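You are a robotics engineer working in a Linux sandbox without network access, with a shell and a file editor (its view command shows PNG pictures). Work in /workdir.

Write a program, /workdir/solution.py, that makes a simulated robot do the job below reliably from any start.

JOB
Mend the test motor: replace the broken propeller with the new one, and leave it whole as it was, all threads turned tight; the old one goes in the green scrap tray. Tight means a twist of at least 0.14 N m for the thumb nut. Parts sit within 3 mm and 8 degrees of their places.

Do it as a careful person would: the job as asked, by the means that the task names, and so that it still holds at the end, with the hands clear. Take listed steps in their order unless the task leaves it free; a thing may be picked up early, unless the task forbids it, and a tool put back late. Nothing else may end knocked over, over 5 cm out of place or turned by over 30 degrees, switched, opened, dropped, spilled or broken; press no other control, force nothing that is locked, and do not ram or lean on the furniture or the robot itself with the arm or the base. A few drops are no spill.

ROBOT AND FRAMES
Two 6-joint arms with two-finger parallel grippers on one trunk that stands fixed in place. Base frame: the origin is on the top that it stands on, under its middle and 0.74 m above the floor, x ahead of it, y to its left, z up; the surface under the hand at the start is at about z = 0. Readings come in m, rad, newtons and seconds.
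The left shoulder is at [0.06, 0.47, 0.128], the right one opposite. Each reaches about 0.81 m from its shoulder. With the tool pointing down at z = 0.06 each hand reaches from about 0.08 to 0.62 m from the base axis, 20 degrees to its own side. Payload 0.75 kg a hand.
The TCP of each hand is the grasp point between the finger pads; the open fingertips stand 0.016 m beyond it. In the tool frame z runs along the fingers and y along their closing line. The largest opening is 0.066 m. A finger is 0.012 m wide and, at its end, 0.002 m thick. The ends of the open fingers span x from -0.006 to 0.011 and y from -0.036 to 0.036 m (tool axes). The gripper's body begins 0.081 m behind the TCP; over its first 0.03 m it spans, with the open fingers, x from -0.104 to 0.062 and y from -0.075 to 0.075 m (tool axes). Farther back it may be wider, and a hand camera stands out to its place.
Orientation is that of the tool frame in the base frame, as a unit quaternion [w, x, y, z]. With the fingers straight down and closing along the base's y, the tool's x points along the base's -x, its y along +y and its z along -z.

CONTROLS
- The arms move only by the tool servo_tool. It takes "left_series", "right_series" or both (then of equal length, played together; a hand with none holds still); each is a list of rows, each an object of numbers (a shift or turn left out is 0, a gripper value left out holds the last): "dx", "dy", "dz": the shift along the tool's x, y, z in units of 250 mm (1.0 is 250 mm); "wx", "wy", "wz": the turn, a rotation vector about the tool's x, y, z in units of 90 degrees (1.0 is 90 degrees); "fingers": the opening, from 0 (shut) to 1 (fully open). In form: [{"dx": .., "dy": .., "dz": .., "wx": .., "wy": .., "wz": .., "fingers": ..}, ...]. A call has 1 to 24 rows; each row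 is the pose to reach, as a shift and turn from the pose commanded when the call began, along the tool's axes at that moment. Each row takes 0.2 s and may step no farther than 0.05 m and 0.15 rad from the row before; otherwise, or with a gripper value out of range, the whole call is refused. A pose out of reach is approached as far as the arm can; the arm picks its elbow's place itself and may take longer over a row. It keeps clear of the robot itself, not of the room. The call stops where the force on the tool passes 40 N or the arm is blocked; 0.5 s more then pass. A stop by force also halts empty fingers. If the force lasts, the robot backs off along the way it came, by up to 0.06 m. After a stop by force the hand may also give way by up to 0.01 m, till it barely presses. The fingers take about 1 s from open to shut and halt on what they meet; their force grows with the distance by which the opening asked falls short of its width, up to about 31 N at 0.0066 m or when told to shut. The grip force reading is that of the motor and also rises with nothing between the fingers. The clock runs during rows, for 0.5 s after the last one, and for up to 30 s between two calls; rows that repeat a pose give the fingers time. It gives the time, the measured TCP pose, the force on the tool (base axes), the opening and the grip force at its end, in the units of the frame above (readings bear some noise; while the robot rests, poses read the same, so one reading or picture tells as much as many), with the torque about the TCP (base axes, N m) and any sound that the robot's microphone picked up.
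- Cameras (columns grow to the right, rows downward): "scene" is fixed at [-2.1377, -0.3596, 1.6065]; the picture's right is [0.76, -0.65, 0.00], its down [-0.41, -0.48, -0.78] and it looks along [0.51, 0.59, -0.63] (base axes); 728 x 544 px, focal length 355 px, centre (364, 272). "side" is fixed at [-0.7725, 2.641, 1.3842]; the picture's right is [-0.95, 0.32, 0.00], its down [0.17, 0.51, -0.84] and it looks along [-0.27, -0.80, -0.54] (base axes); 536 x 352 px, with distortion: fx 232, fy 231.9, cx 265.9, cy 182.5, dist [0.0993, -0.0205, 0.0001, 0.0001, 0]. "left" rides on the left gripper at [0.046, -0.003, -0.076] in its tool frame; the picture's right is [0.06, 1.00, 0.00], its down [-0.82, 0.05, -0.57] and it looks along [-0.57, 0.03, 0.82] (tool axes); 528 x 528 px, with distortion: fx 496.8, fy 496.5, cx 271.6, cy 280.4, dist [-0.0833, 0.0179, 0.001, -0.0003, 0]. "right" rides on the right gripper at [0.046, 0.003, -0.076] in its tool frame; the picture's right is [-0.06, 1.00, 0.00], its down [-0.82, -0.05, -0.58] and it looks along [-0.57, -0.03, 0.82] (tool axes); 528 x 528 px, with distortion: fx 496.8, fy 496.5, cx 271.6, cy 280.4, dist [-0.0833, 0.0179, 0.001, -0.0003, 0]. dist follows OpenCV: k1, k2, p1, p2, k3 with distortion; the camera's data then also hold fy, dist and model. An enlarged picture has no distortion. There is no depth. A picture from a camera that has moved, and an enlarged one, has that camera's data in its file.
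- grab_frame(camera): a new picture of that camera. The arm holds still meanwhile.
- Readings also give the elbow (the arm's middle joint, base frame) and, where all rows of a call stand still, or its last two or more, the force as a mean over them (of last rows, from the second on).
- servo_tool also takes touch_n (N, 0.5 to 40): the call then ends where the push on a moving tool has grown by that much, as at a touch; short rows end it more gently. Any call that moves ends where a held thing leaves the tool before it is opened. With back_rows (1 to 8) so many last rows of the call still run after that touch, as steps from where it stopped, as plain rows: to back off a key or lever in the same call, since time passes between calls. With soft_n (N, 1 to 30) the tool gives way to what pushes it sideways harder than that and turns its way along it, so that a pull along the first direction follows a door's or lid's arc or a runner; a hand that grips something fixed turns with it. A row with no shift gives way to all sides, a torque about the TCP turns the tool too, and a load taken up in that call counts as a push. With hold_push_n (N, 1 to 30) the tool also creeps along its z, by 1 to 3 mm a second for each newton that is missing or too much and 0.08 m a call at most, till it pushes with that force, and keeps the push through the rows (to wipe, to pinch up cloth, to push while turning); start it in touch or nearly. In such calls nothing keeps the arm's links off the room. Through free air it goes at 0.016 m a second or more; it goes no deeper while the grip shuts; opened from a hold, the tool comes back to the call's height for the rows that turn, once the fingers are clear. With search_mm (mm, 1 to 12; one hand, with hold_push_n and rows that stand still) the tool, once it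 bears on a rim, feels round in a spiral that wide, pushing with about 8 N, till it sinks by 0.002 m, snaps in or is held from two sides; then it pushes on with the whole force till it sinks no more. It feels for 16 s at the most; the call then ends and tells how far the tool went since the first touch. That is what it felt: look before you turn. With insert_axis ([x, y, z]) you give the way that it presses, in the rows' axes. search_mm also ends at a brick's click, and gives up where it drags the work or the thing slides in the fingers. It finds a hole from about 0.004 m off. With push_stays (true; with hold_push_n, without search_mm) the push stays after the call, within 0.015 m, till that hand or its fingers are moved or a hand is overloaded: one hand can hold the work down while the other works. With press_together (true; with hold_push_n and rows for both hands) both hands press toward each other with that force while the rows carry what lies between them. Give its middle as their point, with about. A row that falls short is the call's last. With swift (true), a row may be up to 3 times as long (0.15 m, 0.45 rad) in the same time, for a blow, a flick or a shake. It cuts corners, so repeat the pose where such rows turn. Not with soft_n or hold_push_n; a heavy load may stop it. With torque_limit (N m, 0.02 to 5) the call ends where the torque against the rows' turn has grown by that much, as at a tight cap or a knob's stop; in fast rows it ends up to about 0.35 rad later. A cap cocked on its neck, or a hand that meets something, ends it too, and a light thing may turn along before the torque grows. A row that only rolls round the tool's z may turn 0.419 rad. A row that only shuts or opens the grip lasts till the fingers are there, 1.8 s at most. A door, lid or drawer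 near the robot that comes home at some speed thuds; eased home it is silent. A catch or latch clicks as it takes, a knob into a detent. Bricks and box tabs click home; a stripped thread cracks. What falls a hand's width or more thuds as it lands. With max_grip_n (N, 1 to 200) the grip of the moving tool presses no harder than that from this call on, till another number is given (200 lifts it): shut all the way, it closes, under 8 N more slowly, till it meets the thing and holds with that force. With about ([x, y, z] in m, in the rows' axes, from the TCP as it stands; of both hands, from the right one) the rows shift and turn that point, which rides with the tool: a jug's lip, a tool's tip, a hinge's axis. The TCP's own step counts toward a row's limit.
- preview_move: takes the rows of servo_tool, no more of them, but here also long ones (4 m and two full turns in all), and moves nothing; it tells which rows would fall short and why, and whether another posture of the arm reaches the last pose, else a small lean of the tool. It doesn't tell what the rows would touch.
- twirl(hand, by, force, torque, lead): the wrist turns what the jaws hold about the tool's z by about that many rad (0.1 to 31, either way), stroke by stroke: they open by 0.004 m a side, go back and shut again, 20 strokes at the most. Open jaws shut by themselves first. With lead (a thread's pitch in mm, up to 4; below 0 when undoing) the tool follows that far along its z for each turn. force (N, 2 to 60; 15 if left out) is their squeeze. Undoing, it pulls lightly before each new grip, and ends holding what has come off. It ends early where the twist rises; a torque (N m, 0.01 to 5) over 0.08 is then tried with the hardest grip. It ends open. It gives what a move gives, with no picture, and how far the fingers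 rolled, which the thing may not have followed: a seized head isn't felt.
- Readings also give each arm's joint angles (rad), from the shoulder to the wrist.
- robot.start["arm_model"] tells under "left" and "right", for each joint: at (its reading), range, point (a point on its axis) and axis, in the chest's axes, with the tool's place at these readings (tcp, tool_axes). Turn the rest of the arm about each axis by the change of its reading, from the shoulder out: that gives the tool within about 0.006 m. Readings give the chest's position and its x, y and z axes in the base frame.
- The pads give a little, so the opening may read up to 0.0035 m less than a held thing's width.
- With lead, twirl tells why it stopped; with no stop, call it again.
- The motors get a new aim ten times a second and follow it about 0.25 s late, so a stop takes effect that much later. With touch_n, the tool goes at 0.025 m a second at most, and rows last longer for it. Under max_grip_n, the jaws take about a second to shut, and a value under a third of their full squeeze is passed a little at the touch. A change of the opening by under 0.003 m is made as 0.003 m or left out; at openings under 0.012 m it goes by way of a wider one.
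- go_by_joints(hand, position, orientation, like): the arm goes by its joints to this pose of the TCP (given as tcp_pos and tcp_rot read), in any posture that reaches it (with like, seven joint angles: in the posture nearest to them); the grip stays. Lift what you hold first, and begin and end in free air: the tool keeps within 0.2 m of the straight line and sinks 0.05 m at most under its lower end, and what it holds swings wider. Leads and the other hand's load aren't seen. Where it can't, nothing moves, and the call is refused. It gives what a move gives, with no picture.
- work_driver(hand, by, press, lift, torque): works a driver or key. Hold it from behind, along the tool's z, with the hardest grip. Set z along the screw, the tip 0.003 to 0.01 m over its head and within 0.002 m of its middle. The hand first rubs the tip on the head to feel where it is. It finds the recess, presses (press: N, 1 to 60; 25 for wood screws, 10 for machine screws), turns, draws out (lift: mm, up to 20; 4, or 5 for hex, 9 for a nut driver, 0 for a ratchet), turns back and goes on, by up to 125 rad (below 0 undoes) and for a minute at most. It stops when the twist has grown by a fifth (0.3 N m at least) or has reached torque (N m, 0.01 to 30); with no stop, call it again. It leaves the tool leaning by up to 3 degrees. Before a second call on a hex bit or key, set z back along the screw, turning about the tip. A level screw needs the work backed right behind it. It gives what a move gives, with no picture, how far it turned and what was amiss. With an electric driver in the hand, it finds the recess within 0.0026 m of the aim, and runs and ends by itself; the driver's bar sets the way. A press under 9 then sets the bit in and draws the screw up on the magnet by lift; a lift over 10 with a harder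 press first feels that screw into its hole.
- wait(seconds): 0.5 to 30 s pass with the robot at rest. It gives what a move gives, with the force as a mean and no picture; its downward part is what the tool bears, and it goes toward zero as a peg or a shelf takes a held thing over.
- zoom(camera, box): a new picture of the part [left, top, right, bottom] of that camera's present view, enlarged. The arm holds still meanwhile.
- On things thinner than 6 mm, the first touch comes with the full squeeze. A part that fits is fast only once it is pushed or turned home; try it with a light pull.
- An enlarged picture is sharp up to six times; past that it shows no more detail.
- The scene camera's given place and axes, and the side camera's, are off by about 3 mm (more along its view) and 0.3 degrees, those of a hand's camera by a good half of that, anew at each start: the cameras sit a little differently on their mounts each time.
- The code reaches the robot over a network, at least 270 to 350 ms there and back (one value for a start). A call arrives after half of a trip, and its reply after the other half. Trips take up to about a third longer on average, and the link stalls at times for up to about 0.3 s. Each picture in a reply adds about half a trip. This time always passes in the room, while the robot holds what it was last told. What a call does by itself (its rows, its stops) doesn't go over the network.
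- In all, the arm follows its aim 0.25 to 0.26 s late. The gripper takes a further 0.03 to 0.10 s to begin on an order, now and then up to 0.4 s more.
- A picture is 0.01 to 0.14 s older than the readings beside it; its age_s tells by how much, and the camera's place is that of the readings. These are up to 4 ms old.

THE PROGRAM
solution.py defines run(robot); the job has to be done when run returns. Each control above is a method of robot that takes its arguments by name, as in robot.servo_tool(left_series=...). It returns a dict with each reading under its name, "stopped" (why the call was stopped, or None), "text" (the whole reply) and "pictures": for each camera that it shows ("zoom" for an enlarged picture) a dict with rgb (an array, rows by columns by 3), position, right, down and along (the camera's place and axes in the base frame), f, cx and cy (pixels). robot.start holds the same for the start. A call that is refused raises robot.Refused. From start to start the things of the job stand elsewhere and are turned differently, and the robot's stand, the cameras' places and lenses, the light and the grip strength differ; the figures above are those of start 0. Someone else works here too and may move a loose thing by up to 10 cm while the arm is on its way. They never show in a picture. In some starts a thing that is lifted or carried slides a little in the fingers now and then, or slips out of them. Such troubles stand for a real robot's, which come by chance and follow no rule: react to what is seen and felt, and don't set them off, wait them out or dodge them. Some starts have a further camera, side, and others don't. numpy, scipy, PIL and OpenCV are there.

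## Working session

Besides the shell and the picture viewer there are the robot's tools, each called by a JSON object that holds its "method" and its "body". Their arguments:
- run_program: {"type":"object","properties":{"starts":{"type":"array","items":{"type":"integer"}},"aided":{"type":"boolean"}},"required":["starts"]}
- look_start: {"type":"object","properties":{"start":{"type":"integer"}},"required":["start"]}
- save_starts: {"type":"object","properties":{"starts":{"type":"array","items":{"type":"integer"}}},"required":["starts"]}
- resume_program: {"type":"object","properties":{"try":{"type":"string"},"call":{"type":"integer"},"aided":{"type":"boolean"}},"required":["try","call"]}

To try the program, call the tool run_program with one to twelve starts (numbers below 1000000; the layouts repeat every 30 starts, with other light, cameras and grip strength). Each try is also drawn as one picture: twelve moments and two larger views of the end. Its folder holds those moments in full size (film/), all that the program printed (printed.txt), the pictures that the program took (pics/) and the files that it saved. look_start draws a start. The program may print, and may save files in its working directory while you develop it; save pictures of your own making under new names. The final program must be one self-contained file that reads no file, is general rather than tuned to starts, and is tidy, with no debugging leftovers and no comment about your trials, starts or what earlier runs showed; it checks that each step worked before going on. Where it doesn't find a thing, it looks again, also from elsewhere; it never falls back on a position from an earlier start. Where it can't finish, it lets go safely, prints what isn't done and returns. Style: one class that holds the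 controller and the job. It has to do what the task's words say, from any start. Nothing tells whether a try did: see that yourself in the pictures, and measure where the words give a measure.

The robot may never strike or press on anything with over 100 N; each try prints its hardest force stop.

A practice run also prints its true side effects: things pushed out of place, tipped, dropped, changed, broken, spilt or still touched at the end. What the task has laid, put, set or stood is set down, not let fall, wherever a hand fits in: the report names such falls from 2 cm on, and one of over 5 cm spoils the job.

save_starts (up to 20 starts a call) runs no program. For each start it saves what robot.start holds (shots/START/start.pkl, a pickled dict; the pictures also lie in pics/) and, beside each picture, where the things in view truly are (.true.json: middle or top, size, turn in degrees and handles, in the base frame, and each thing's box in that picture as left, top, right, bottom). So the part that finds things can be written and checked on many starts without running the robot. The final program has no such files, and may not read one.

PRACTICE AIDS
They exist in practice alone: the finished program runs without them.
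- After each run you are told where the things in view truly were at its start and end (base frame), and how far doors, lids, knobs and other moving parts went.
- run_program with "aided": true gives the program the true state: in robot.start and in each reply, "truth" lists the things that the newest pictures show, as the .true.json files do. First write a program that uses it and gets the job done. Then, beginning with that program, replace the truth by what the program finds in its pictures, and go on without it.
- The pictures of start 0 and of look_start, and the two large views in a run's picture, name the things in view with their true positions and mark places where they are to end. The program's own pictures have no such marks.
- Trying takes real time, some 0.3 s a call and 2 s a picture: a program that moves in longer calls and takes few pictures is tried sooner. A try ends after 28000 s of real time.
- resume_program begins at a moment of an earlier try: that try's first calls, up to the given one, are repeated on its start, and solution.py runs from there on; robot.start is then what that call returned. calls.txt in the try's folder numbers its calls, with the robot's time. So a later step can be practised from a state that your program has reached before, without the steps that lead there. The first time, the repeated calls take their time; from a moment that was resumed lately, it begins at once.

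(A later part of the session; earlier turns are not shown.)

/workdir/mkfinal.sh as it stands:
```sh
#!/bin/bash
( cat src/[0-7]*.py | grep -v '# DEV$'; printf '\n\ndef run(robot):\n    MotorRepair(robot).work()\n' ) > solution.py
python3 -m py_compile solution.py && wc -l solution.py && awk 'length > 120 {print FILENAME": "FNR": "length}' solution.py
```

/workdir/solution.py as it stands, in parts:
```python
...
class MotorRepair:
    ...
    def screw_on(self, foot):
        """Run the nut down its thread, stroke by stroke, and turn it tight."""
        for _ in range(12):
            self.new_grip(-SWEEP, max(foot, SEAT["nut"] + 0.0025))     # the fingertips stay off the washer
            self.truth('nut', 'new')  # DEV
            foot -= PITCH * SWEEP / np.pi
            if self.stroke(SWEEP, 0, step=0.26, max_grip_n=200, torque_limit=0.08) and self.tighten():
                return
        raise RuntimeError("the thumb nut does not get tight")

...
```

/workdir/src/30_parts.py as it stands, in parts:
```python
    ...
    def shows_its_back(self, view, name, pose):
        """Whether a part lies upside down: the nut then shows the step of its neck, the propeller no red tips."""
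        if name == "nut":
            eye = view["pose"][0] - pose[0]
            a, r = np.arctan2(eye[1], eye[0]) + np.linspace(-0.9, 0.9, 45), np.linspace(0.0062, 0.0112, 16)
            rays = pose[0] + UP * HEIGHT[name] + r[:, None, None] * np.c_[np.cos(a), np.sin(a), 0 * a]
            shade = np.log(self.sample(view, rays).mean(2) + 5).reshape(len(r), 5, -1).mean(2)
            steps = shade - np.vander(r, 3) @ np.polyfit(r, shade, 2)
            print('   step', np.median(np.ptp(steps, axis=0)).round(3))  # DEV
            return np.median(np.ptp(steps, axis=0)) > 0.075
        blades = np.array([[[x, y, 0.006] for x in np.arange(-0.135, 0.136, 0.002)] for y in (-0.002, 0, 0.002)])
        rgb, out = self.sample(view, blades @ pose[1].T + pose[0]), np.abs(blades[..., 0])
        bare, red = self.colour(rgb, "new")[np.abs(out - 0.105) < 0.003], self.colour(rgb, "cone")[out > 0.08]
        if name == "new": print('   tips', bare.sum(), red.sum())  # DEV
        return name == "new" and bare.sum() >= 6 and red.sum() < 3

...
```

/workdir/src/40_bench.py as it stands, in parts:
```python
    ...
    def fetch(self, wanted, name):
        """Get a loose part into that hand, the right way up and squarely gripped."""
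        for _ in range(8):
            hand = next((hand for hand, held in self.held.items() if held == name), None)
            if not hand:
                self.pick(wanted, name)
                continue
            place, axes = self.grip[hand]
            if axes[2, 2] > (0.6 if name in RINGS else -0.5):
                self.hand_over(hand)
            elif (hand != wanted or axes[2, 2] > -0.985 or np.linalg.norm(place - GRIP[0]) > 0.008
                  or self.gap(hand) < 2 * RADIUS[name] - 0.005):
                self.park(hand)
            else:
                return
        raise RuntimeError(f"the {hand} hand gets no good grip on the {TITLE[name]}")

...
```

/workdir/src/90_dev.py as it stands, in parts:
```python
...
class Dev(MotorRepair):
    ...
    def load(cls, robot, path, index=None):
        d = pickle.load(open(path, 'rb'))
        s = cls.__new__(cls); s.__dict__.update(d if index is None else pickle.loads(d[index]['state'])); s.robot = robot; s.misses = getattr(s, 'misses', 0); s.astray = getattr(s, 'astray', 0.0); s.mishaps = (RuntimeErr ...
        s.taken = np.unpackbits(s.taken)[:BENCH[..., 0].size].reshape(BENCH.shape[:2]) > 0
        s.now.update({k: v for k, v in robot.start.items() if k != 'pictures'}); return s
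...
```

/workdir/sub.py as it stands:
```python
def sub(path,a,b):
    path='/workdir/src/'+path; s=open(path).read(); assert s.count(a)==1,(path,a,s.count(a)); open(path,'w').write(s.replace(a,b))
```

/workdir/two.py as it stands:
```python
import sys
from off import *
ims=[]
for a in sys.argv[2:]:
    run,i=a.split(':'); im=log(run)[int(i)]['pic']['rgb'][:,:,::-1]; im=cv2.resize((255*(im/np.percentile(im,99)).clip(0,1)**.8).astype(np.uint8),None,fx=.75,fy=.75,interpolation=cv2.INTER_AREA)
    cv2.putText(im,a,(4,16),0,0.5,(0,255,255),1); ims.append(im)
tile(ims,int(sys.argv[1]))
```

```bash
cd /workdir; sed -e 's/ q=\[[^]]*\]//' runs/060_start34/trace.txt | grep -v "fit_part" | cut -c1-150 | awk '/PICK|Trouble|find_part|blade|touch_n|offered/' | head -70
```

```text
   find_part nut 51 60 way 6 -24 32
   find_part nut 33 59 way 6 -32 -3
   find_part nut 66 83 way 4 -24 39
Trouble: no hand can get at the thumb nut.
   find_part nut 57 59 way 6 -42 45
   PICK right nut (-0.3, 0, 0, True) 96.0
   blade 159 0.0009667251352496714
#99 [214] servo r10 {'touch_n': 7} p=[135.1 -22.9  20.2] r=[  0.7 -17.2   6.1] F=[4.0, 3.0, 0.5] Tz=0.03 gap=46.8 gf=0.0 j7=0.735 stopped in row 10 (r
   find_part nut 49 72 way 0 48 30
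   PICK right nut (-0.3, 0, 0, False) 180.0
   find_part nut 54 72 way 0 44 18
#108 [233] servo r4 {'touch_n': 12} p=[128.5  -7.1  24.1] r=[ -0.3 -17.1  -0. ] F=[-7.6, -6.5, -0.8] Tz=-0.06 gap=47.0 gf=0.0 j7=0.867 
   offered [-1.76  0.51 -3.37] [-3.93  0.04 -0.  ]
   offered [-0.15  0.24 -2.11] [-0.57  4.65  0.  ]
   offered [-0.02  0.67  0.05] [ 0.95 -2.35  0.  ]
#135 [290] servo l8 {'touch_n': 6} p=[-166.1  104.4   17.7] r=[0.3 0.2 0.2] F=[-0.5, 2.6, -0.8] Tz=0.0 gap=25.6 gf=33.2 j7=1.159 stopped in row 6 (lef
   find_part nut 61 72 way 0 50 -46
   PICK right nut (0, 0, 0, False) 0.0
   find_part nut 63 72 way 0 52 -44
#144 [312] servo r4 {'touch_n': 12} p=[-169.5  107.    24.7] r=[-0.1  0.  -0.1] F=[0.7, 0.2, 1.6] Tz=0.02 gap=47.4 gf=0.1 j7=1.29 
   offered [  5.59   3.5  -11.61] [-3.06  1.65  0.  ]
   offered [-0.38  0.29  1.45] [-0.09  0.51  0.  ]
   offered [0.06 1.21 0.79] [ 0.25 -1.41 -0.  ]
#171 [370] servo l8 {'touch_n': 6} p=[-163.4  103.2   17.6] r=[ 0.3  0.1 -0. ] F=[-0.6, 2.3, -1.2] Tz=-0.01 gap=25.2 gf=33.2 j7=1.152 stopped in row 6
   find_part nut 57 72 way 0 42 -34
   PICK right nut (0, 0, 0, False) 0.0
   find_part nut 65 72 way 0 16 -60
#180 [392] servo r4 {'touch_n': 12} p=[-170.6  105.3   23.7] r=[ 0. -0. -0.] F=[0.1, 1.0, 1.1] Tz=0.03 gap=47.6 gf=0.1 j7=1.29 
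Trouble: the None hand gets no good grip on the thumb nut.
Trouble: the right hand fell short of [0.22 0.07 0.17].
   offered [ 4.33  3.82 -7.68] [ 1.29 -9.13  0.  ]
   offered [-3.05 -1.2   4.42] [-9.41 12.57 -0.  ]
   offered [ 1.55  2.19 -1.81] [ 5.03 -2.32  0.  ]
#211 [457] servo l8 {'touch_n': 6} p=[-163.7  102.9   19.3] r=[-0.3  0.  -0.1] F=[0.2, -1.2, 1.4] Tz=0.0 gap=25.8 gf=33.0 j7=1.148 stopped in row 6 (l
   find_part nut 57 72 way 0 42 -50
   PICK right nut (0, 0, 0, False) 0.0
   find_part nut 66 72 way 0 60 -40
#219 [478] servo r4 {'touch_n': 12} p=[-166.4  108.5   24.3] r=[ 0.2 -0.1 -0.1] F=[0.0, 0.4, 0.8] Tz=0.01 gap=47.0 gf=0.1 j7=1.286 
```

```bash
cd /workdir; grep "step\|look\|PICK\|grip \|TRUTH" runs/060_start34/trace.txt | tr '\n' '|' | cut -c1-2200; echo; grep "step\|PICK" runs/058_start34/trace.txt | tr '\n' '|'
```

```text
#81 look 0|#84 look 1|#86 look 2|#88 look 3|#90 look 4|#94 look 5|   PICK right nut (-0.3, 0, 0, True) 96.0|#97 look 6|#104 look 7|   step 0.128|   PICK right nut (-0.3, 0, 0, False) 180.0|#107 look 8|   step 0.482|#109 look 9|#118 look 10|#120 look 11|#122 look 12|#132 look 13|   grip True nut [ 2.69  0.27 17.26] lean [ 1.79 -1.02] yaw -0.0|   TRUTH thumb nut [0.228, 0.06, 0.207] yaw -62.0 tilt 2 [0.201, 0.214]|#141 look 14|   step 0.043|   PICK right nut (0, 0, 0, False) 0.0|#143 look 15|   step 0.076|#145 look 16|#154 look 17|#156 look 18|#158 look 19|#168 look 20|   grip True nut [ 4.96  0.18 16.19] lean [-14.34  -1.84] yaw 0.2|   TRUTH thumb nut [0.224, 0.059, 0.215] yaw 153.0 tilt 176 [0.208, 0.223]|#177 look 21|   step 0.059|   PICK right nut (0, 0, 0, False) 0.0|#179 look 22|   step 0.291|#181 look 23|Trouble: the None hand gets no good grip on the thumb nut.|#194 look 24|#196 look 25|#198 look 26|#208 look 27|   grip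 True nut [ 4.55  0.1  18.49] lean [-0.03  0.57] yaw -0.0|   TRUTH thumb nut [0.226, 0.061, 0.205] yaw -57.0 tilt 1 [0.199, 0.212]|#216 look 28|   step 0.031|   PICK right nut (0, 0, 0, False) 0.0|#218 look 29|   step 0.054|#220 look 30|#226 look 31|   TRUTH thumb nut [0.227, 0.059, 0.029] yaw -57.0 tilt 1 [0.023, 0.035]|

   PICK right nut (-0.3, 0, 0, True) 100.0|   PICK right nut (-0.3, 0, 0, True) 95.0|   PICK right nut (-0.3, 0, 0, True) 96.0|   PICK right nut (-0.3, 0, 0, True) 93.0|   PICK right nut (-0.3, 0, 0, True) 94.0|   PICK right nut (-0.3, 0, 0, True) 93.0|   PICK right nut (-0.3, 0, 0, True) 96.0|   step 0.125|   PICK right nut (-0.3, 0, 0, False) 180.0|   step 0.621|   step 0.153|   PICK right nut (-0.3, 0, 0, False) 180.0|   step 0.596|   step 0.034|   PICK right nut (0, 0, 0, False) 0.0|   step 0.071|
```

```bash
cd /workdir; cat > x43.py <<'E'
import glob,re,pickle,numpy as np
rows=[]
for d in sorted(glob.glob('runs/0[3-6]*')):
    try: T=open(d+'/trace.txt').read()
    except: continue
    if '   step ' not in T: continue
    L=pickle.load(open(d+'/log.pkl','rb')); k=None
    for l in T.split('\n'):
        m=re.match(r'#\d+ look (\d+)',l)
        if m: k=int(m[1])
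        m=re.match(r'   step ([\d.]+)',l)
        if m:
            t=[t for t in L[k]['truth'] or [] if 'thumb' in t['name']]
            if t: rows.append((d[5:],k,float(m[1]),t[0].get('tilt',0),np.linalg.norm(np.array(L[k]['pic']['position'])-t[0]['centre'])))
for near in (0,1):
    for flip in (0,1):
        print('near' if near else 'far','flipped' if flip else 'upright',sorted(r[2] for r in rows if (r[4]<0.2)==near and (r[3]>120)==flip and not 30<r[3]<150))
print([(r[0],r[1],r[2],round(r[4],2)) for r in rows if r[3]<30 and r[2]>0.06])
E
python3 x43.py
```

```text
far upright [0.003, 0.003, 0.003, 0.004, 0.004, 0.005, 0.005, 0.005, 0.005, 0.005, 0.005, 0.006, 0.006, 0.006, 0.006, 0.007, 0.007, 0.007, 0.007, 0.008, 0.008, 0.009, 0.009, 0.009, 0.009, 0.009, 0.009, 0.01, 0.01, 0.01, 0.011, 0.011, 0.012, 0.013, 0.013, 0.014, 0.014, 0.016, 0.021, 0.031, 0.034, 0.043, 0.051, 0.058]
far flipped [0.059, 0.125, 0.128, 0.15, 0.153, 0.178, 0.275, 0.299, 0.302]
near upright [0.01, 0.011, 0.013, 0.015, 0.015, 0.015, 0.015, 0.015, 0.015, 0.016, 0.019, 0.02, 0.02, 0.02, 0.021, 0.021, 0.021, 0.022, 0.025, 0.025, 0.026, 0.027, 0.03, 0.03, 0.031, 0.033, 0.034, 0.034, 0.034, 0.036, 0.039, 0.04, 0.042, 0.043, 0.048, 0.049, 0.05, 0.054, 0.056, 0.065, 0.071, 0.076]
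near flipped [0.025, 0.291, 0.319, 0.448, 0.482, 0.596, 0.621, 0.686, 0.817]
[('055_start22', 87, 0.065, np.float64(0.13)), ('058_start34', 26, 0.071, np.float64(0.12)), ('060_start34', 15, 0.076, np.float64(0.12))]
```

```bash
cd /workdir; echo "print([(r[0],r[1],r[2],round(r[4],2),r[3]) for r in rows if r[3]>150 and r[2]<0.13])" >> x43.py; python3 x43.py | tail -1
```

```text
[('055_start22', 21, 0.025, np.float64(0.13), 180), ('058_start34', 14, 0.125, np.float64(0.32), 180), ('060_start34', 7, 0.128, np.float64(0.32), 180), ('060_start34', 21, 0.059, np.float64(0.25), 180)]
```

```bash
cd /workdir; grep -v "fit_part" runs/055_start22/trace.txt | sed -e 's/ q=\[[^]]*\]//' | sed -n '/look 19$/,/look 27$/p' | cut -c1-140 | grep -v "servo"; python3 two.py 3 055_start22:20 055_start22:21 060:15 060:22 058:26 055_start22:87
```

```text
#70 look 19
   track 110 118 [ 1.06 -1.13 -0.01  0.12  0.5   0.02]
   gauge 33 38 0.1 [-15, -15, 28, 28, 28, 28]
   ON SHAFT nut None
#72 look 20
   step 0.302
   find_part nut 51 72 way 0 52 24
   PICK right nut (0.3, 0, 0) 180.0
#76 look 21
   step 0.025
   find_part nut 69 72 way 0 66 -42
#78 look 22
#87 look 23
   grip True nut [ 6.15 -0.62 22.49] lean [9.58 3.23] yaw -0.2
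   TRUTH thumb nut [0.179, -0.087, 0.205] yaw -83.0 tilt 160 [0.195, 0.216]
#89 look 24
   grip True nut [ 3.92 -0.7  23.92] lean [18.07  2.65] yaw 0.0
   TRUTH thumb nut [0.178, -0.162, 0.203] yaw -84.0 tilt 160 [0.193, 0.214]
#96 look 25
   step 0.15
   find_part nut 47 72 way 0 44 -60
   PICK right nut (0, 0, 0) 180.0
#98 look 26
   step 0.319
   find_part nut 65 72 way 0 22 -64
#100 look 27
```

View /workdir/v/a.png

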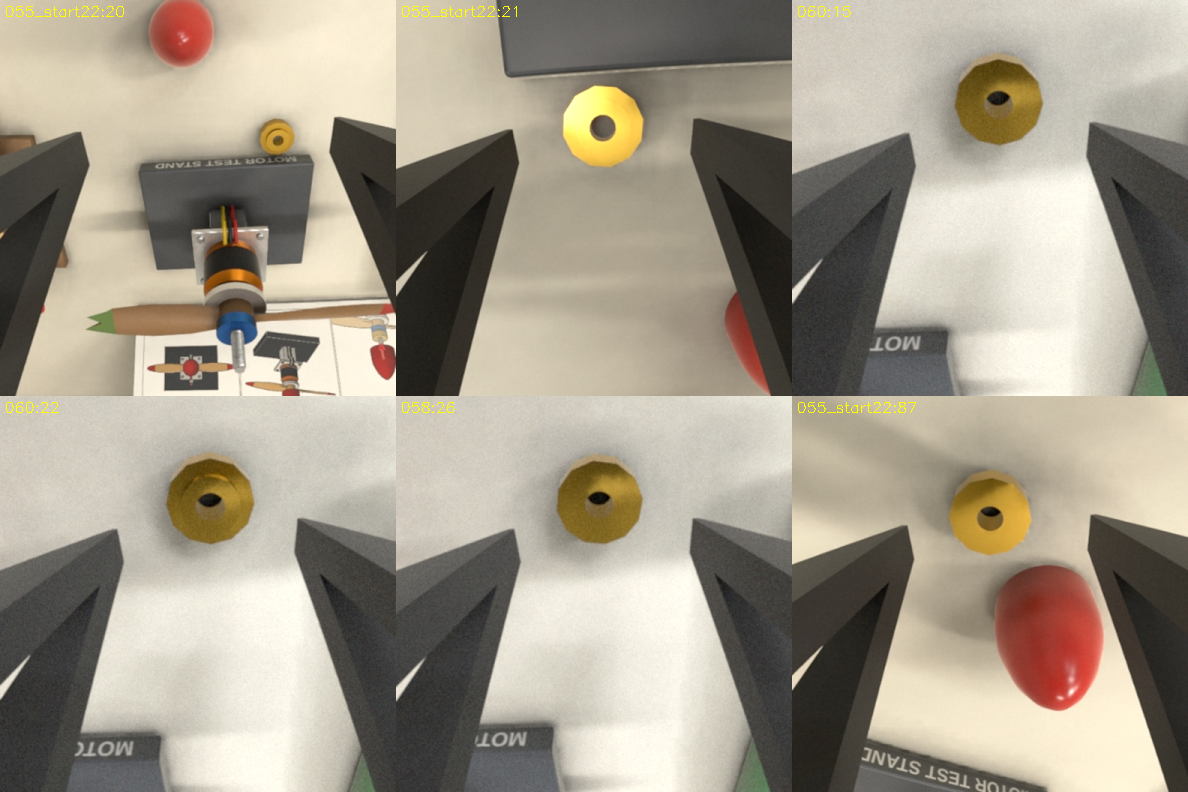

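```bash
cd /workdir; cat > /tmp/ed.py <<'E'
import sys; sys.path.insert(0,'/workdir')
from sub import sub
sub('30_parts.py','''            return np.median(np.ptp(steps, axis=0)) > 0.075
''','''            return np.median(np.ptp(steps, axis=0)) > 0.02 / np.linalg.norm(eye)    # it is plainer from near by
''')
sub('40_bench.py','''        for _ in range(8):
            hand = next(''','''        for _ in range(12):
            hand = next(''')
sub('40_bench.py','''f"the {hand} hand gets no good grip''','''f"the {wanted} hand gets no good grip''')
E
python3 /tmp/ed.py; ./mkfinal.sh; grep -n "DEV\|truth\|print(" solution.py; python3 -m pyflakes solution.py 2>&1 | head
```

```text
1722 solution.py
1681:                print(f"Trouble: {error}.")
1712:            print("The motor is mended.")
1714:            print("Not done: " + ", ".join(step[0] for step in steps) + ".")
1718:            print(f"The hands are not clear: {error}.")
python3.13: No module named pyflakes
```

{"method": "run_program", "body": {"starts": [100]}}

```text
start 100: the program ran to its end; ended at 600 s after 272 calls; force stops 0; side effects: none; picture: runs/061_start100/film.png
truly, at the start (base frame, m): new propeller middle [0.374, -0.3, 0.03], turned 7.0 degrees; spinner cone middle [0.39, -0.04, 0.154], turned -90.0 degrees; broken propeller middle [0.39, -0.033, 0.119], turned -90.0 degrees; scrap top [0.35, 0.19, 0.004], turned -90.0 degrees; green scrap tray middle [0.35, 0.19, 0.018], turned -90.0 degrees; motor test stand middle [0.39, -0.04, 0.079], turned -90.0 degrees; peg block middle [0.374, -0.3, 0.016], turned 7.0 degrees; receiver pack middle [0.32, 0.36, 0.015], turned -86.0 degrees; leaflet middle [0.624, -0.029, 0.133], turned -89.0 degrees
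truly, at the end (base frame, m): spinner cone middle [0.39, -0.04, 0.154], turned -89.0 degrees; broken propeller middle [0.345, 0.19, 0.01], turned 0.0 degrees; scrap top [0.35, 0.19, 0.004], turned -90.0 degrees; peg block middle [0.373, -0.301, 0.016], turned 7.0 degrees; receiver pack middle [0.32, 0.36, 0.015], turned -86.0 degrees; clamp bar middle [0.26, 0.49, 0.022], turned -90.0 degrees; green scrap tray middle [0.35, 0.19, 0.018], turned -90.0 degrees; motor test stand middle [0.39, -0.04, 0.079], turned -90.0 degrees; small parts board middle [0.26, 0.572, 0.012], turned -90.0 degrees; radio bay middle [0.42, 0.57, 0.041], turned -90.0 degrees; leaflet middle [0.624, -0.029, 0.133], turned -89.0 degrees
The motor is mended.
```

View /workdir/runs/061_start100/film.png

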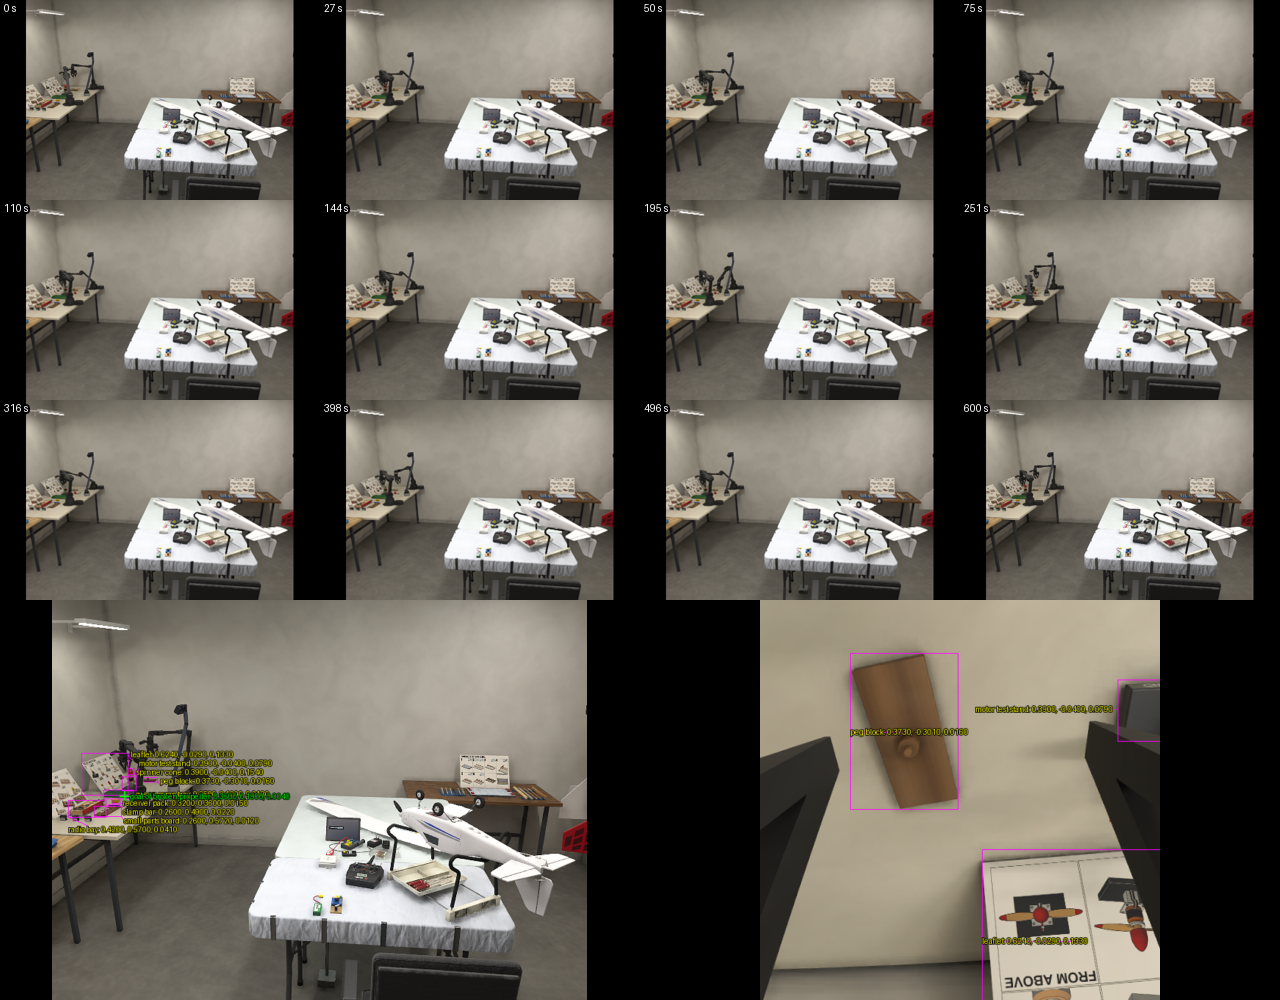

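```bash
cd /workdir; cat pp.py; ls runs/061_start100 runs/061_start100/film; ls runs/061_start100/pics | tail -4
```

```text
import sys,glob,cv2,numpy as np
run=glob.glob(f'/workdir/runs/{sys.argv[1]}*')[0]; cols=int(sys.argv[2]); fs=sorted(glob.glob(run+'/pics/*.png'))
sel=sys.argv[3:]
if len(sel)==1 and ':' in sel[0]:
    fs=eval('fs[%s]'%sel[0])
else: fs=[f for s in sel for f in fs if f.split('/')[-1].startswith(s)]
ims=[]
for f in fs:
    im=cv2.imread(f); im=cv2.resize((255*(im/np.percentile(im,99)).clip(0,1)**.8).astype(np.uint8),(1500//cols,1500//cols),interpolation=cv2.INTER_AREA)
    cv2.putText(im,f.split('/')[-1][:-4],(4,16),0,0.5,(0,255,255),1); ims.append(im)
while len(ims)%cols: ims.append(ims[0]*0)
cv2.imwrite('/workdir/v/a.png',np.vstack([np.hstack(ims[i:i+cols]) for i in range(0,len(ims),cols)]))
runs/061_start100:
calls.txt
film
film.png
pics
printed.txt
solution.py

runs/061_start100/film:
00_0s.png
01_27s.png
02_50s.png
03_75s.png
04_110s.png
05_144s.png
06_195s.png
07_251s.png
08_316s.png
09_398s.png
10_496s.png
11_600s.png
304_right.json
304_right.png
313_right.json
313_right.png
```

{"method": "run_program", "body": {"starts": [101,102,103,104,105,106,107,108,109,110]}}

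```text
start 101: the program ran to its end; ended at 344 s after 162 calls; force stops 0; side effects: none; picture: runs/062_start101/film.png
truly, at the start (base frame, m): drive plate middle [0.34, -0.09, 0.111], turned -90.0 degrees; new propeller middle [0.317, -0.211, 0.03], turned -4.0 degrees; spinner cone middle [0.34, -0.09, 0.154], turned -90.0 degrees; broken propeller middle [0.34, -0.083, 0.119], turned -90.0 degrees; scrap top [0.3, 0.14, 0.004], turned -90.0 degrees; green scrap tray middle [0.3, 0.14, 0.018], turned -90.0 degrees; peg block middle [0.317, -0.211, 0.016], turned -4.0 degrees; motor test stand middle [0.34, -0.09, 0.079], turned -90.0 degrees; leaflet middle [0.575, -0.118, 0.133], turned -88.0 degrees; radio receiver middle [0.39, 0.31, 0.01], turned -93.0 degrees
truly, at the end (base frame, m): drive plate middle [0.342, -0.092, 0.111], turned -92.0 degrees; new propeller middle [0.317, -0.211, 0.03], turned -4.0 degrees; spinner cone middle [0.185, -0.1, 0.026], turned -90.0 degrees; broken propeller middle [0.192, 0.028, 0.006], turned -4.0 degrees; scrap top [0.3, 0.14, 0.004], turned -90.0 degrees; peg block middle [0.317, -0.211, 0.016], turned -4.0 degrees; motor test stand middle [0.342, -0.092, 0.079], turned -92.0 degrees; radio receiver middle [0.39, 0.31, 0.01], turned -93.0 degrees; small parts board middle [0.21, 0.523, 0.012], turned -90.0 degrees; radio bay middle [0.37, 0.52, 0.041], turned -90.0 degrees; green scrap tray middle [0.3, 0.14, 0.018], turned -90.0 degrees; leaflet middle [0.575, -0.118, 0.133], turned -88.0 degrees; leaflet middle [0.583, 0.52, 0.133], turned -90.0 degrees
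Trouble: the scrap tray is not where it was.
Trouble: the scrap tray is not where it was.
Trouble: the scrap tray is not where it was.
Trouble: the scrap tray is not where it was.
Trouble: the scrap tray is not where it was.
Trouble: the scrap tray is not where it was.
Trouble: the scrap tray is not where it was.
Trouble: the scrap tray is not where it was.
Not done: scrapping the broken propeller, fitting the new propeller, fitting the washer, fitting the thumb nut, fitting the spinner cone.

start 102: the program ran to its end; ended at 596 s after 279 calls; force stops 0; side effects: none; picture: runs/062_start102/film.png
truly, at the start (base frame, m): drive plate middle [0.39, -0.04, 0.111], turned -90.0 degrees; new propeller middle [0.276, -0.222, 0.03], turned -13.0 degrees; spinner cone middle [0.39, -0.04, 0.154], turned -90.0 degrees; broken propeller middle [0.39, -0.033, 0.119], turned -90.0 degrees; scrap top [0.35, 0.19, 0.004], turned -90.0 degrees; peg block middle [0.276, -0.222, 0.016], turned -13.0 degrees; motor test stand middle [0.39, -0.04, 0.079], turned -90.0 degrees; green scrap tray middle [0.35, 0.19, 0.018], turned -90.0 degrees; leaflet middle [0.607, -0.117, 0.133], turned -85.0 degrees; receiver pack middle [0.32, 0.36, 0.015], turned -86.0 degrees; radio receiver middle [0.44, 0.36, 0.01], turned -93.0 degrees
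truly, at the end (base frame, m): drive plate middle [0.39, -0.041, 0.111], turned -90.0 degrees; new propeller middle [0.39, -0.041, 0.119], turned -90.0 degrees; spinner cone middle [0.39, -0.04, 0.154], turned -89.0 degrees; broken propeller middle [0.349, 0.193, 0.01], turned 0.0 degrees; scrap top [0.35, 0.19, 0.004], turned -90.0 degrees; peg block middle [0.275, -0.221, 0.016], turned -13.0 degrees; receiver pack middle [0.32, 0.36, 0.015], turned -86.0 degrees; clamp bar middle [0.26, 0.49, 0.022], turned -90.0 degrees; green scrap tray middle [0.35, 0.19, 0.018], turned -90.0 degrees; motor test stand middle [0.39, -0.04, 0.079], turned -90.0 degrees; receiver crystal middle [0.26, 0.542, 0.02], turned -90.0 degrees; radio receiver middle [0.44, 0.36, 0.01], turned -93.0 degrees; servo arm middle [0.26, 0.585, 0.025], turned -90.0 degrees; small parts board middle [0.26, 0.573, 0.012], turned -90.0 degrees; leaflet middle [0.607, -0.117, 0.133], turned -85.0 degrees; radio bay middle [0.42, 0.57, 0.041], turned -90.0 degrees
The motor is mended.

start 103: the program ran to its end; ended at 611 s after 285 calls; force stops 0; side effects: none; picture: runs/062_start103/film.png
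truly, at the start (base frame, m): drive plate middle [0.39, -0.04, 0.111], turned -90.0 degrees; new propeller middle [0.336, -0.294, 0.03], turned -22.0 degrees; spinner cone middle [0.39, -0.04, 0.154], turned -90.0 degrees; broken propeller middle [0.39, -0.033, 0.119], turned -90.0 degrees; scrap top [0.35, 0.19, 0.004], turned -90.0 degrees; motor test stand middle [0.39, -0.04, 0.079], turned -90.0 degrees; green scrap tray middle [0.35, 0.19, 0.018], turned -90.0 degrees; peg block middle [0.336, -0.294, 0.016], turned -22.0 degrees; leaflet middle [0.601, -0.15, 0.133], turned -83.0 degrees; receiver pack middle [0.32, 0.36, 0.015], turned -86.0 degrees; radio receiver middle [0.44, 0.36, 0.01], turned -93.0 degrees
truly, at the end (base frame, m): new propeller middle [0.39, -0.04, 0.119], turned -90.0 degrees; spinner cone middle [0.39, -0.04, 0.154], turned -88.0 degrees; broken propeller middle [0.342, 0.19, 0.01], turned 0.0 degrees; scrap top [0.35, 0.19, 0.004], turned -90.0 degrees; peg block middle [0.334, -0.296, 0.016], turned -22.0 degrees; receiver pack middle [0.32, 0.36, 0.015], turned -86.0 degrees; clamp bar middle [0.26, 0.49, 0.022], turned -90.0 degrees; green scrap tray middle [0.35, 0.19, 0.018], turned -90.0 degrees; motor test stand middle [0.39, -0.04, 0.079], turned -90.0 degrees; radio receiver middle [0.44, 0.36, 0.01], turned -93.0 degrees; small parts board middle [0.26, 0.573, 0.012], turned -90.0 degrees; leaflet middle [0.601, -0.15, 0.133], turned -83.0 degrees; radio bay middle [0.42, 0.57, 0.041], turned -90.0 degrees
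Trouble: the left hand was stopped on its way (stopped in row 10 (left hand): the held thing left the tool; the commanded pose is now the measured one).
The motor is mended.

start 104: the program ran to its end; ended at 674 s after 314 calls; force stops 0; side effects: none; picture: runs/062_start104/film.png
truly, at the start (base frame, m): new propeller middle [0.305, -0.228, 0.03], turned -12.0 degrees; spinner cone middle [0.39, -0.04, 0.154], turned -90.0 degrees; broken propeller middle [0.39, -0.033, 0.119], turned -90.0 degrees; scrap top [0.35, 0.19, 0.004], turned -90.0 degrees; peg block middle [0.305, -0.228, 0.016], turned -12.0 degrees; motor test stand middle [0.39, -0.04, 0.079], turned -90.0 degrees; green scrap tray middle [0.35, 0.19, 0.018], turned -90.0 degrees; leaflet middle [0.623, -0.099, 0.133], turned -94.0 degrees; receiver pack middle [0.32, 0.36, 0.015], turned -86.0 degrees
truly, at the end (base frame, m): new propeller middle [0.39, -0.04, 0.119], turned -91.0 degrees; spinner cone middle [0.39, -0.04, 0.154], turned 135.0 degrees; broken propeller middle [0.344, 0.192, 0.01], turned 0.0 degrees; scrap top [0.35, 0.19, 0.004], turned -90.0 degrees; peg block middle [0.305, -0.228, 0.016], turned -12.0 degrees; receiver pack middle [0.32, 0.36, 0.015], turned -86.0 degrees; clamp bar middle [0.26, 0.49, 0.022], turned -90.0 degrees; green scrap tray middle [0.35, 0.19, 0.018], turned -90.0 degrees; motor test stand middle [0.39, -0.04, 0.079], turned -90.0 degrees; small parts board middle [0.26, 0.572, 0.012], turned -90.0 degrees; leaflet middle [0.623, -0.099, 0.133], turned -94.0 degrees; radio bay middle [0.42, 0.57, 0.041], turned -90.0 degrees
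Trouble: the test stand is nowhere to be seen.
The motor is mended.

start 105: the program ran to its end; ended at 569 s after 258 calls; force stops 0; side effects: none; picture: runs/062_start105/film.png
truly, at the start (base frame, m): drive plate middle [0.39, -0.04, 0.111], turned -90.0 degrees; new propeller middle [0.321, -0.23, 0.03], turned 38.0 degrees; spinner cone middle [0.39, -0.04, 0.154], turned -90.0 degrees; broken propeller middle [0.39, -0.033, 0.119], turned -90.0 degrees; scrap top [0.35, 0.19, 0.004], turned -90.0 degrees; peg block middle [0.321, -0.23, 0.016], turned 38.0 degrees; motor test stand middle [0.39, -0.04, 0.079], turned -90.0 degrees; green scrap tray middle [0.35, 0.19, 0.018], turned -90.0 degrees; leaflet middle [0.631, 0.068, 0.133], turned -86.0 degrees; receiver pack middle [0.32, 0.36, 0.015], turned -86.0 degrees; radio receiver middle [0.44, 0.36, 0.01], turned -93.0 degrees
truly, at the end (base frame, m): new propeller middle [0.391, -0.04, 0.119], turned -90.0 degrees; spinner cone middle [0.391, -0.041, 0.154], turned -87.0 degrees; broken propeller middle [0.348, 0.194, 0.01], turned -1.0 degrees; scrap top [0.35, 0.19, 0.004], turned -90.0 degrees; peg block middle [0.321, -0.231, 0.016], turned 38.0 degrees; receiver pack middle [0.32, 0.36, 0.015], turned -86.0 degrees; clamp bar middle [0.26, 0.49, 0.022], turned -90.0 degrees; green scrap tray middle [0.35, 0.19, 0.018], turned -90.0 degrees; motor test stand middle [0.391, -0.041, 0.079], turned -91.0 degrees; radio receiver middle [0.44, 0.36, 0.01], turned -93.0 degrees; small parts board middle [0.26, 0.573, 0.012], turned -90.0 degrees; radio bay middle [0.42, 0.57, 0.041], turned -90.0 degrees
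The motor is mended.

start 106: the program ran to its end; ended at 578 s after 261 calls; force stops 0; side effects: none; picture: runs/062_start106/film.png
truly, at the start (base frame, m): new propeller middle [0.34, -0.393, 0.03], turned 21.0 degrees; spinner cone middle [0.39, -0.14, 0.154], turned -90.0 degrees; scrap top [0.35, 0.09, 0.004], turned -90.0 degrees; radio bay middle [0.42, 0.47, 0.041], turned -90.0 degrees; peg block middle [0.34, -0.393, 0.016], turned 21.0 degrees; leaflet middle [0.634, 0.47, 0.133], turned -90.0 degrees; small parts board middle [0.26, 0.472, 0.012], turned -90.0 degrees; standard servo middle [0.37, 0.685, 0.022], turned -93.0 degrees; standard servo middle [0.46, 0.685, 0.022], turned -88.0 degrees; receiver pack middle [0.32, 0.26, 0.015], turned -86.0 degrees; standard servo middle [0.28, 0.685, 0.022], turned -86.0 degrees; leaflet middle [0.619, -0.226, 0.133], turned -87.0 degrees; motor test stand middle [0.39, -0.14, 0.079], turned -90.0 degrees
truly, at the end (base frame, m): drive plate middle [0.39, -0.14, 0.111], turned -90.0 degrees; new propeller middle [0.39, -0.14, 0.119], turned -90.0 degrees; spinner cone middle [0.39, -0.14, 0.154], turned -87.0 degrees; broken propeller middle [0.347, 0.091, 0.01], turned 1.0 degrees; scrap top [0.35, 0.09, 0.004], turned -90.0 degrees; motor test stand middle [0.39, -0.14, 0.079], turned -90.0 degrees; receiver pack middle [0.32, 0.26, 0.015], turned -86.0 degrees; peg block middle [0.339, -0.393, 0.016], turned 21.0 degrees; small parts board middle [0.26, 0.472, 0.012], turned -90.0 degrees; radio bay middle [0.42, 0.47, 0.041], turned -90.0 degrees; green scrap tray middle [0.35, 0.09, 0.018], turned -90.0 degrees; leaflet middle [0.619, -0.226, 0.133], turned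 -87.0 degrees; standard servo middle [0.28, 0.685, 0.022], turned -86.0 degrees
The motor is mended.

start 107: the program ran to its end; ended at 639 s after 283 calls; force stops 0; side effects: none; picture: runs/062_start107/film.png
truly, at the start (base frame, m): new propeller middle [0.373, -0.297, 0.03], turned -9.0 degrees; spinner cone middle [0.39, -0.04, 0.154], turned -90.0 degrees; broken propeller middle [0.39, -0.033, 0.119], turned -90.0 degrees; scrap top [0.35, 0.19, 0.004], turned -90.0 degrees; peg block middle [0.373, -0.297, 0.016], turned -9.0 degrees; green scrap tray middle [0.35, 0.19, 0.018], turned -90.0 degrees; motor test stand middle [0.39, -0.04, 0.079], turned -90.0 degrees; leaflet middle [0.614, -0.123, 0.133], turned -87.0 degrees; receiver pack middle [0.32, 0.36, 0.015], turned -86.0 degrees; radio receiver middle [0.44, 0.36, 0.01], turned -93.0 degrees
truly, at the end (base frame, m): new propeller middle [0.39, -0.04, 0.119], turned -89.0 degrees; spinner cone middle [0.39, -0.04, 0.154], turned -75.0 degrees; broken propeller middle [0.343, 0.195, 0.01], turned 0.0 degrees; scrap top [0.35, 0.19, 0.004], turned -90.0 degrees; peg block middle [0.372, -0.297, 0.016], turned -9.0 degrees; receiver pack middle [0.32, 0.36, 0.015], turned -86.0 degrees; clamp bar middle [0.26, 0.49, 0.022], turned -90.0 degrees; green scrap tray middle [0.35, 0.19, 0.018], turned -90.0 degrees; motor test stand middle [0.39, -0.04, 0.079], turned -90.0 degrees; radio receiver middle [0.44, 0.36, 0.01], turned -93.0 degrees; small parts board middle [0.26, 0.573, 0.012], turned -90.0 degrees; leaflet middle [0.614, -0.123, 0.133], turned -87.0 degrees; radio bay middle [0.42, 0.57, 0.041], turned -90.0 degrees
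The motor is mended.

start 108: the program ran to its end; ended at 570 s after 255 calls; force stops 0; side effects: none; picture: runs/062_start108/film.png
truly, at the start (base frame, m): drive plate middle [0.39, -0.04, 0.111], turned -90.0 degrees; new propeller middle [0.318, -0.227, 0.03], turned 23.0 degrees; spinner cone middle [0.39, -0.04, 0.154], turned -90.0 degrees; broken propeller middle [0.39, -0.033, 0.119], turned -90.0 degrees; scrap top [0.35, 0.19, 0.004], turned -90.0 degrees; peg block middle [0.318, -0.227, 0.016], turned 23.0 degrees; motor test stand middle [0.39, -0.04, 0.079], turned -90.0 degrees; green scrap tray middle [0.35, 0.19, 0.018], turned -90.0 degrees; leaflet middle [0.627, -0.001, 0.133], turned -91.0 degrees; receiver pack middle [0.32, 0.36, 0.015], turned -86.0 degrees
truly, at the end (base frame, m): new propeller middle [0.39, -0.04, 0.119], turned -90.0 degrees; spinner cone middle [0.39, -0.04, 0.154], turned -78.0 degrees; broken propeller middle [0.345, 0.189, 0.01], turned 1.0 degrees; scrap top [0.35, 0.19, 0.004], turned -90.0 degrees; peg block middle [0.317, -0.227, 0.016], turned 23.0 degrees; receiver pack middle [0.32, 0.36, 0.015], turned -86.0 degrees; clamp bar middle [0.26, 0.49, 0.022], turned -90.0 degrees; green scrap tray middle [0.35, 0.19, 0.018], turned -90.0 degrees; motor test stand middle [0.39, -0.04, 0.079], turned -90.0 degrees; small parts board middle [0.26, 0.572, 0.012], turned -90.0 degrees; radio bay middle [0.42, 0.57, 0.041], turned -90.0 degrees
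The motor is mended.

start 109: the program ran to its end; ended at 665 s after 310 calls; force stops 0; side effects: none; picture: runs/062_start109/film.png
truly, at the start (base frame, m): drive plate middle [0.39, -0.04, 0.111], turned -90.0 degrees; new propeller middle [0.249, -0.211, 0.03], turned -26.0 degrees; spinner cone middle [0.39, -0.04, 0.154], turned -90.0 degrees; broken propeller middle [0.39, -0.033, 0.119], turned -90.0 degrees; scrap top [0.35, 0.19, 0.004], turned -90.0 degrees; peg block middle [0.249, -0.211, 0.016], turned -26.0 degrees; green scrap tray middle [0.35, 0.19, 0.018], turned -90.0 degrees; motor test stand middle [0.39, -0.04, 0.079], turned -90.0 degrees; leaflet middle [0.583, -0.105, 0.133], turned -89.0 degrees; receiver pack middle [0.32, 0.36, 0.015], turned -86.0 degrees; radio receiver middle [0.44, 0.36, 0.01], turned -93.0 degrees
truly, at the end (base frame, m): new propeller middle [0.39, -0.04, 0.119], turned -89.0 degrees; spinner cone middle [0.39, -0.04, 0.154], turned -89.0 degrees; broken propeller middle [0.348, 0.196, 0.01], turned 1.0 degrees; scrap top [0.35, 0.19, 0.004], turned -90.0 degrees; peg block middle [0.249, -0.211, 0.016], turned -26.0 degrees; receiver pack middle [0.32, 0.36, 0.015], turned -86.0 degrees; clamp bar middle [0.26, 0.49, 0.022], turned -90.0 degrees; motor test stand middle [0.39, -0.04, 0.079], turned -90.0 degrees; green scrap tray middle [0.35, 0.19, 0.018], turned -90.0 degrees; radio receiver middle [0.44, 0.36, 0.01], turned -93.0 degrees; small parts board middle [0.26, 0.572, 0.012], turned -90.0 degrees; leaflet middle [0.583, -0.105, 0.133], turned -89.0 degrees; radio bay middle [0.42, 0.57, 0.041], turned -90.0 degrees
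Trouble: the right hand was stopped on its way (stopped in row 6 (right hand): the held thing left the tool; the commanded pose is now the measured one).
Trouble: the washer did not come off.
Trouble: the right hand was stopped on its way (stopped in row 10 (right hand): the held thing left the tool; the commanded pose is now the measured one).
The motor is mended.

start 110: the program ran to its end; ended at 579 s after 273 calls; force stops 0; side effects: none; picture: runs/062_start110/film.png
truly, at the start (base frame, m): drive plate middle [0.39, -0.04, 0.111], turned -90.0 degrees; new propeller middle [0.375, -0.203, 0.03], turned 15.0 degrees; spinner cone middle [0.39, -0.04, 0.154], turned -90.0 degrees; broken propeller middle [0.39, -0.033, 0.119], turned -90.0 degrees; scrap top [0.35, 0.19, 0.004], turned -90.0 degrees; peg block middle [0.375, -0.203, 0.016], turned 15.0 degrees; motor test stand middle [0.39, -0.04, 0.079], turned -90.0 degrees; green scrap tray middle [0.35, 0.19, 0.018], turned -90.0 degrees; receiver pack middle [0.32, 0.36, 0.015], turned -86.0 degrees; leaflet middle [0.621, 0.013, 0.133], turned -93.0 degrees; radio receiver middle [0.44, 0.36, 0.01], turned -93.0 degrees
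truly, at the end (base frame, m): new propeller middle [0.39, -0.04, 0.119], turned -91.0 degrees; spinner cone middle [0.39, -0.04, 0.154], turned -89.0 degrees; broken propeller middle [0.342, 0.189, 0.01], turned 0.0 degrees; scrap top [0.35, 0.19, 0.004], turned -90.0 degrees; peg block middle [0.375, -0.203, 0.016], turned 15.0 degrees; receiver pack middle [0.32, 0.36, 0.015], turned -86.0 degrees; clamp bar middle [0.26, 0.49, 0.022], turned -90.0 degrees; green scrap tray middle [0.35, 0.19, 0.018], turned -90.0 degrees; motor test stand middle [0.39, -0.04, 0.079], turned -90.0 degrees; radio receiver middle [0.44, 0.36, 0.01], turned -93.0 degrees; small parts board middle [0.26, 0.573, 0.012], turned -90.0 degrees; radio bay middle [0.42, 0.57, 0.041], turned -90.0 degrees
The motor is mended.
```

```bash
cd /workdir; ls runs/062_start101/pics/*.png | tail -22 | xargs -n1 basename | tr '\n' ' '; python3 pp.py 062_start101 4 -20:-16; grep -B6 -A1 "scrap tray is not" runs/055_start41/trace.txt | cut -c1-150; grep -h "green" runs/05*/trace.txt | tr '\n' ' '
```

```text
128_left.png 130_left.png 133_left.png 135_left.png 137_left.png 143_left.png 145_left.png 150_left.png 152_left.png 156_left.png 158_left.png 161_left.png 164_left.png 167_left.png 169_left.png 173_left.png 175_left.png 178_left.png 181_left.png 184_left.png 186_left.png 190_left.png    fit_part old 67 68
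   grip True old [ 3.3   0.05 17.98] lean [ 0.98 -0.3 ] yaw 0.0
   TRUTH broken propeller [0.12, 0.255, 0.237] yaw -3.0 tilt 6 [0.225, 0.249]
#185 [383] servo l13  p=[-39.2 244.6 136.4] r=[0.2 1.  3.1] F=[-1.1, -1.6, 1.1] q=[ 892  109 1772  -44 1194] Tz=0.03 gap=21.8 gf=33.0 j7=0.881 
#186 look 52
   green 0.5803108808290155 772
Trouble: the scrap tray is not where it was.
#187 [385] servo r2  p=[ -59.7 -158.4  256.1] r=[ 1.6 -0.1 -0. ] F=[-0.6, 1.0, -0.1] q=[ 725 -163 1660   72 1636] Tz=-0.06 gap=60.9 gf=0.0 j7=0.731 
   green 1.0 708    green 1.0 771    green 1.0 689    green 1.0 758    green 1.0 938    green 1.0 768    green 1.0 775    green 1.0 722    green 1.0 792    green 0.9959568733153639 742    green 1.0 764    green 1.0 714    green 0.5803108808290155 772    green 1.0 844 
```

View /workdir/v/a.png

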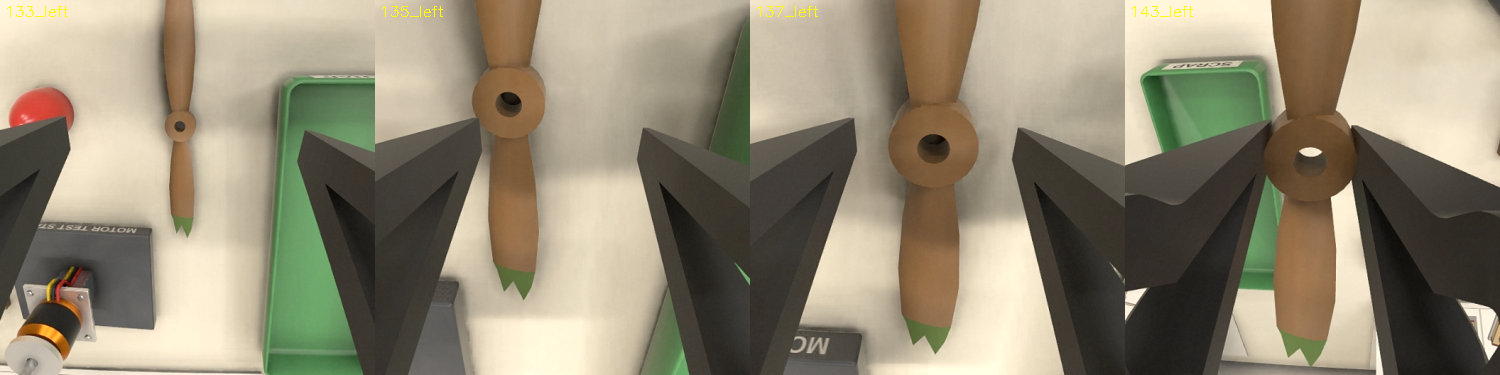

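```bash
cd /workdir; python3 pp.py 062_start101 4 143 145 150 152 181 184; cp v/a.png v/b.png; python3 two.py 3 055_start41:51 055_start41:52 052_start46:52; grep -h "tray " runs/055_start41/trace.txt | head
```

```text
   tray [0.3  0.15 0.  ] 3.0000000000000004 3052.0576 3131 744
Trouble: the scrap tray is not where it was.
   tray [0.3  0.15 0.  ] 3.0000000000000004 2865.0938 3298 676
   in tray [[-118.56   16.26   10.51]
```

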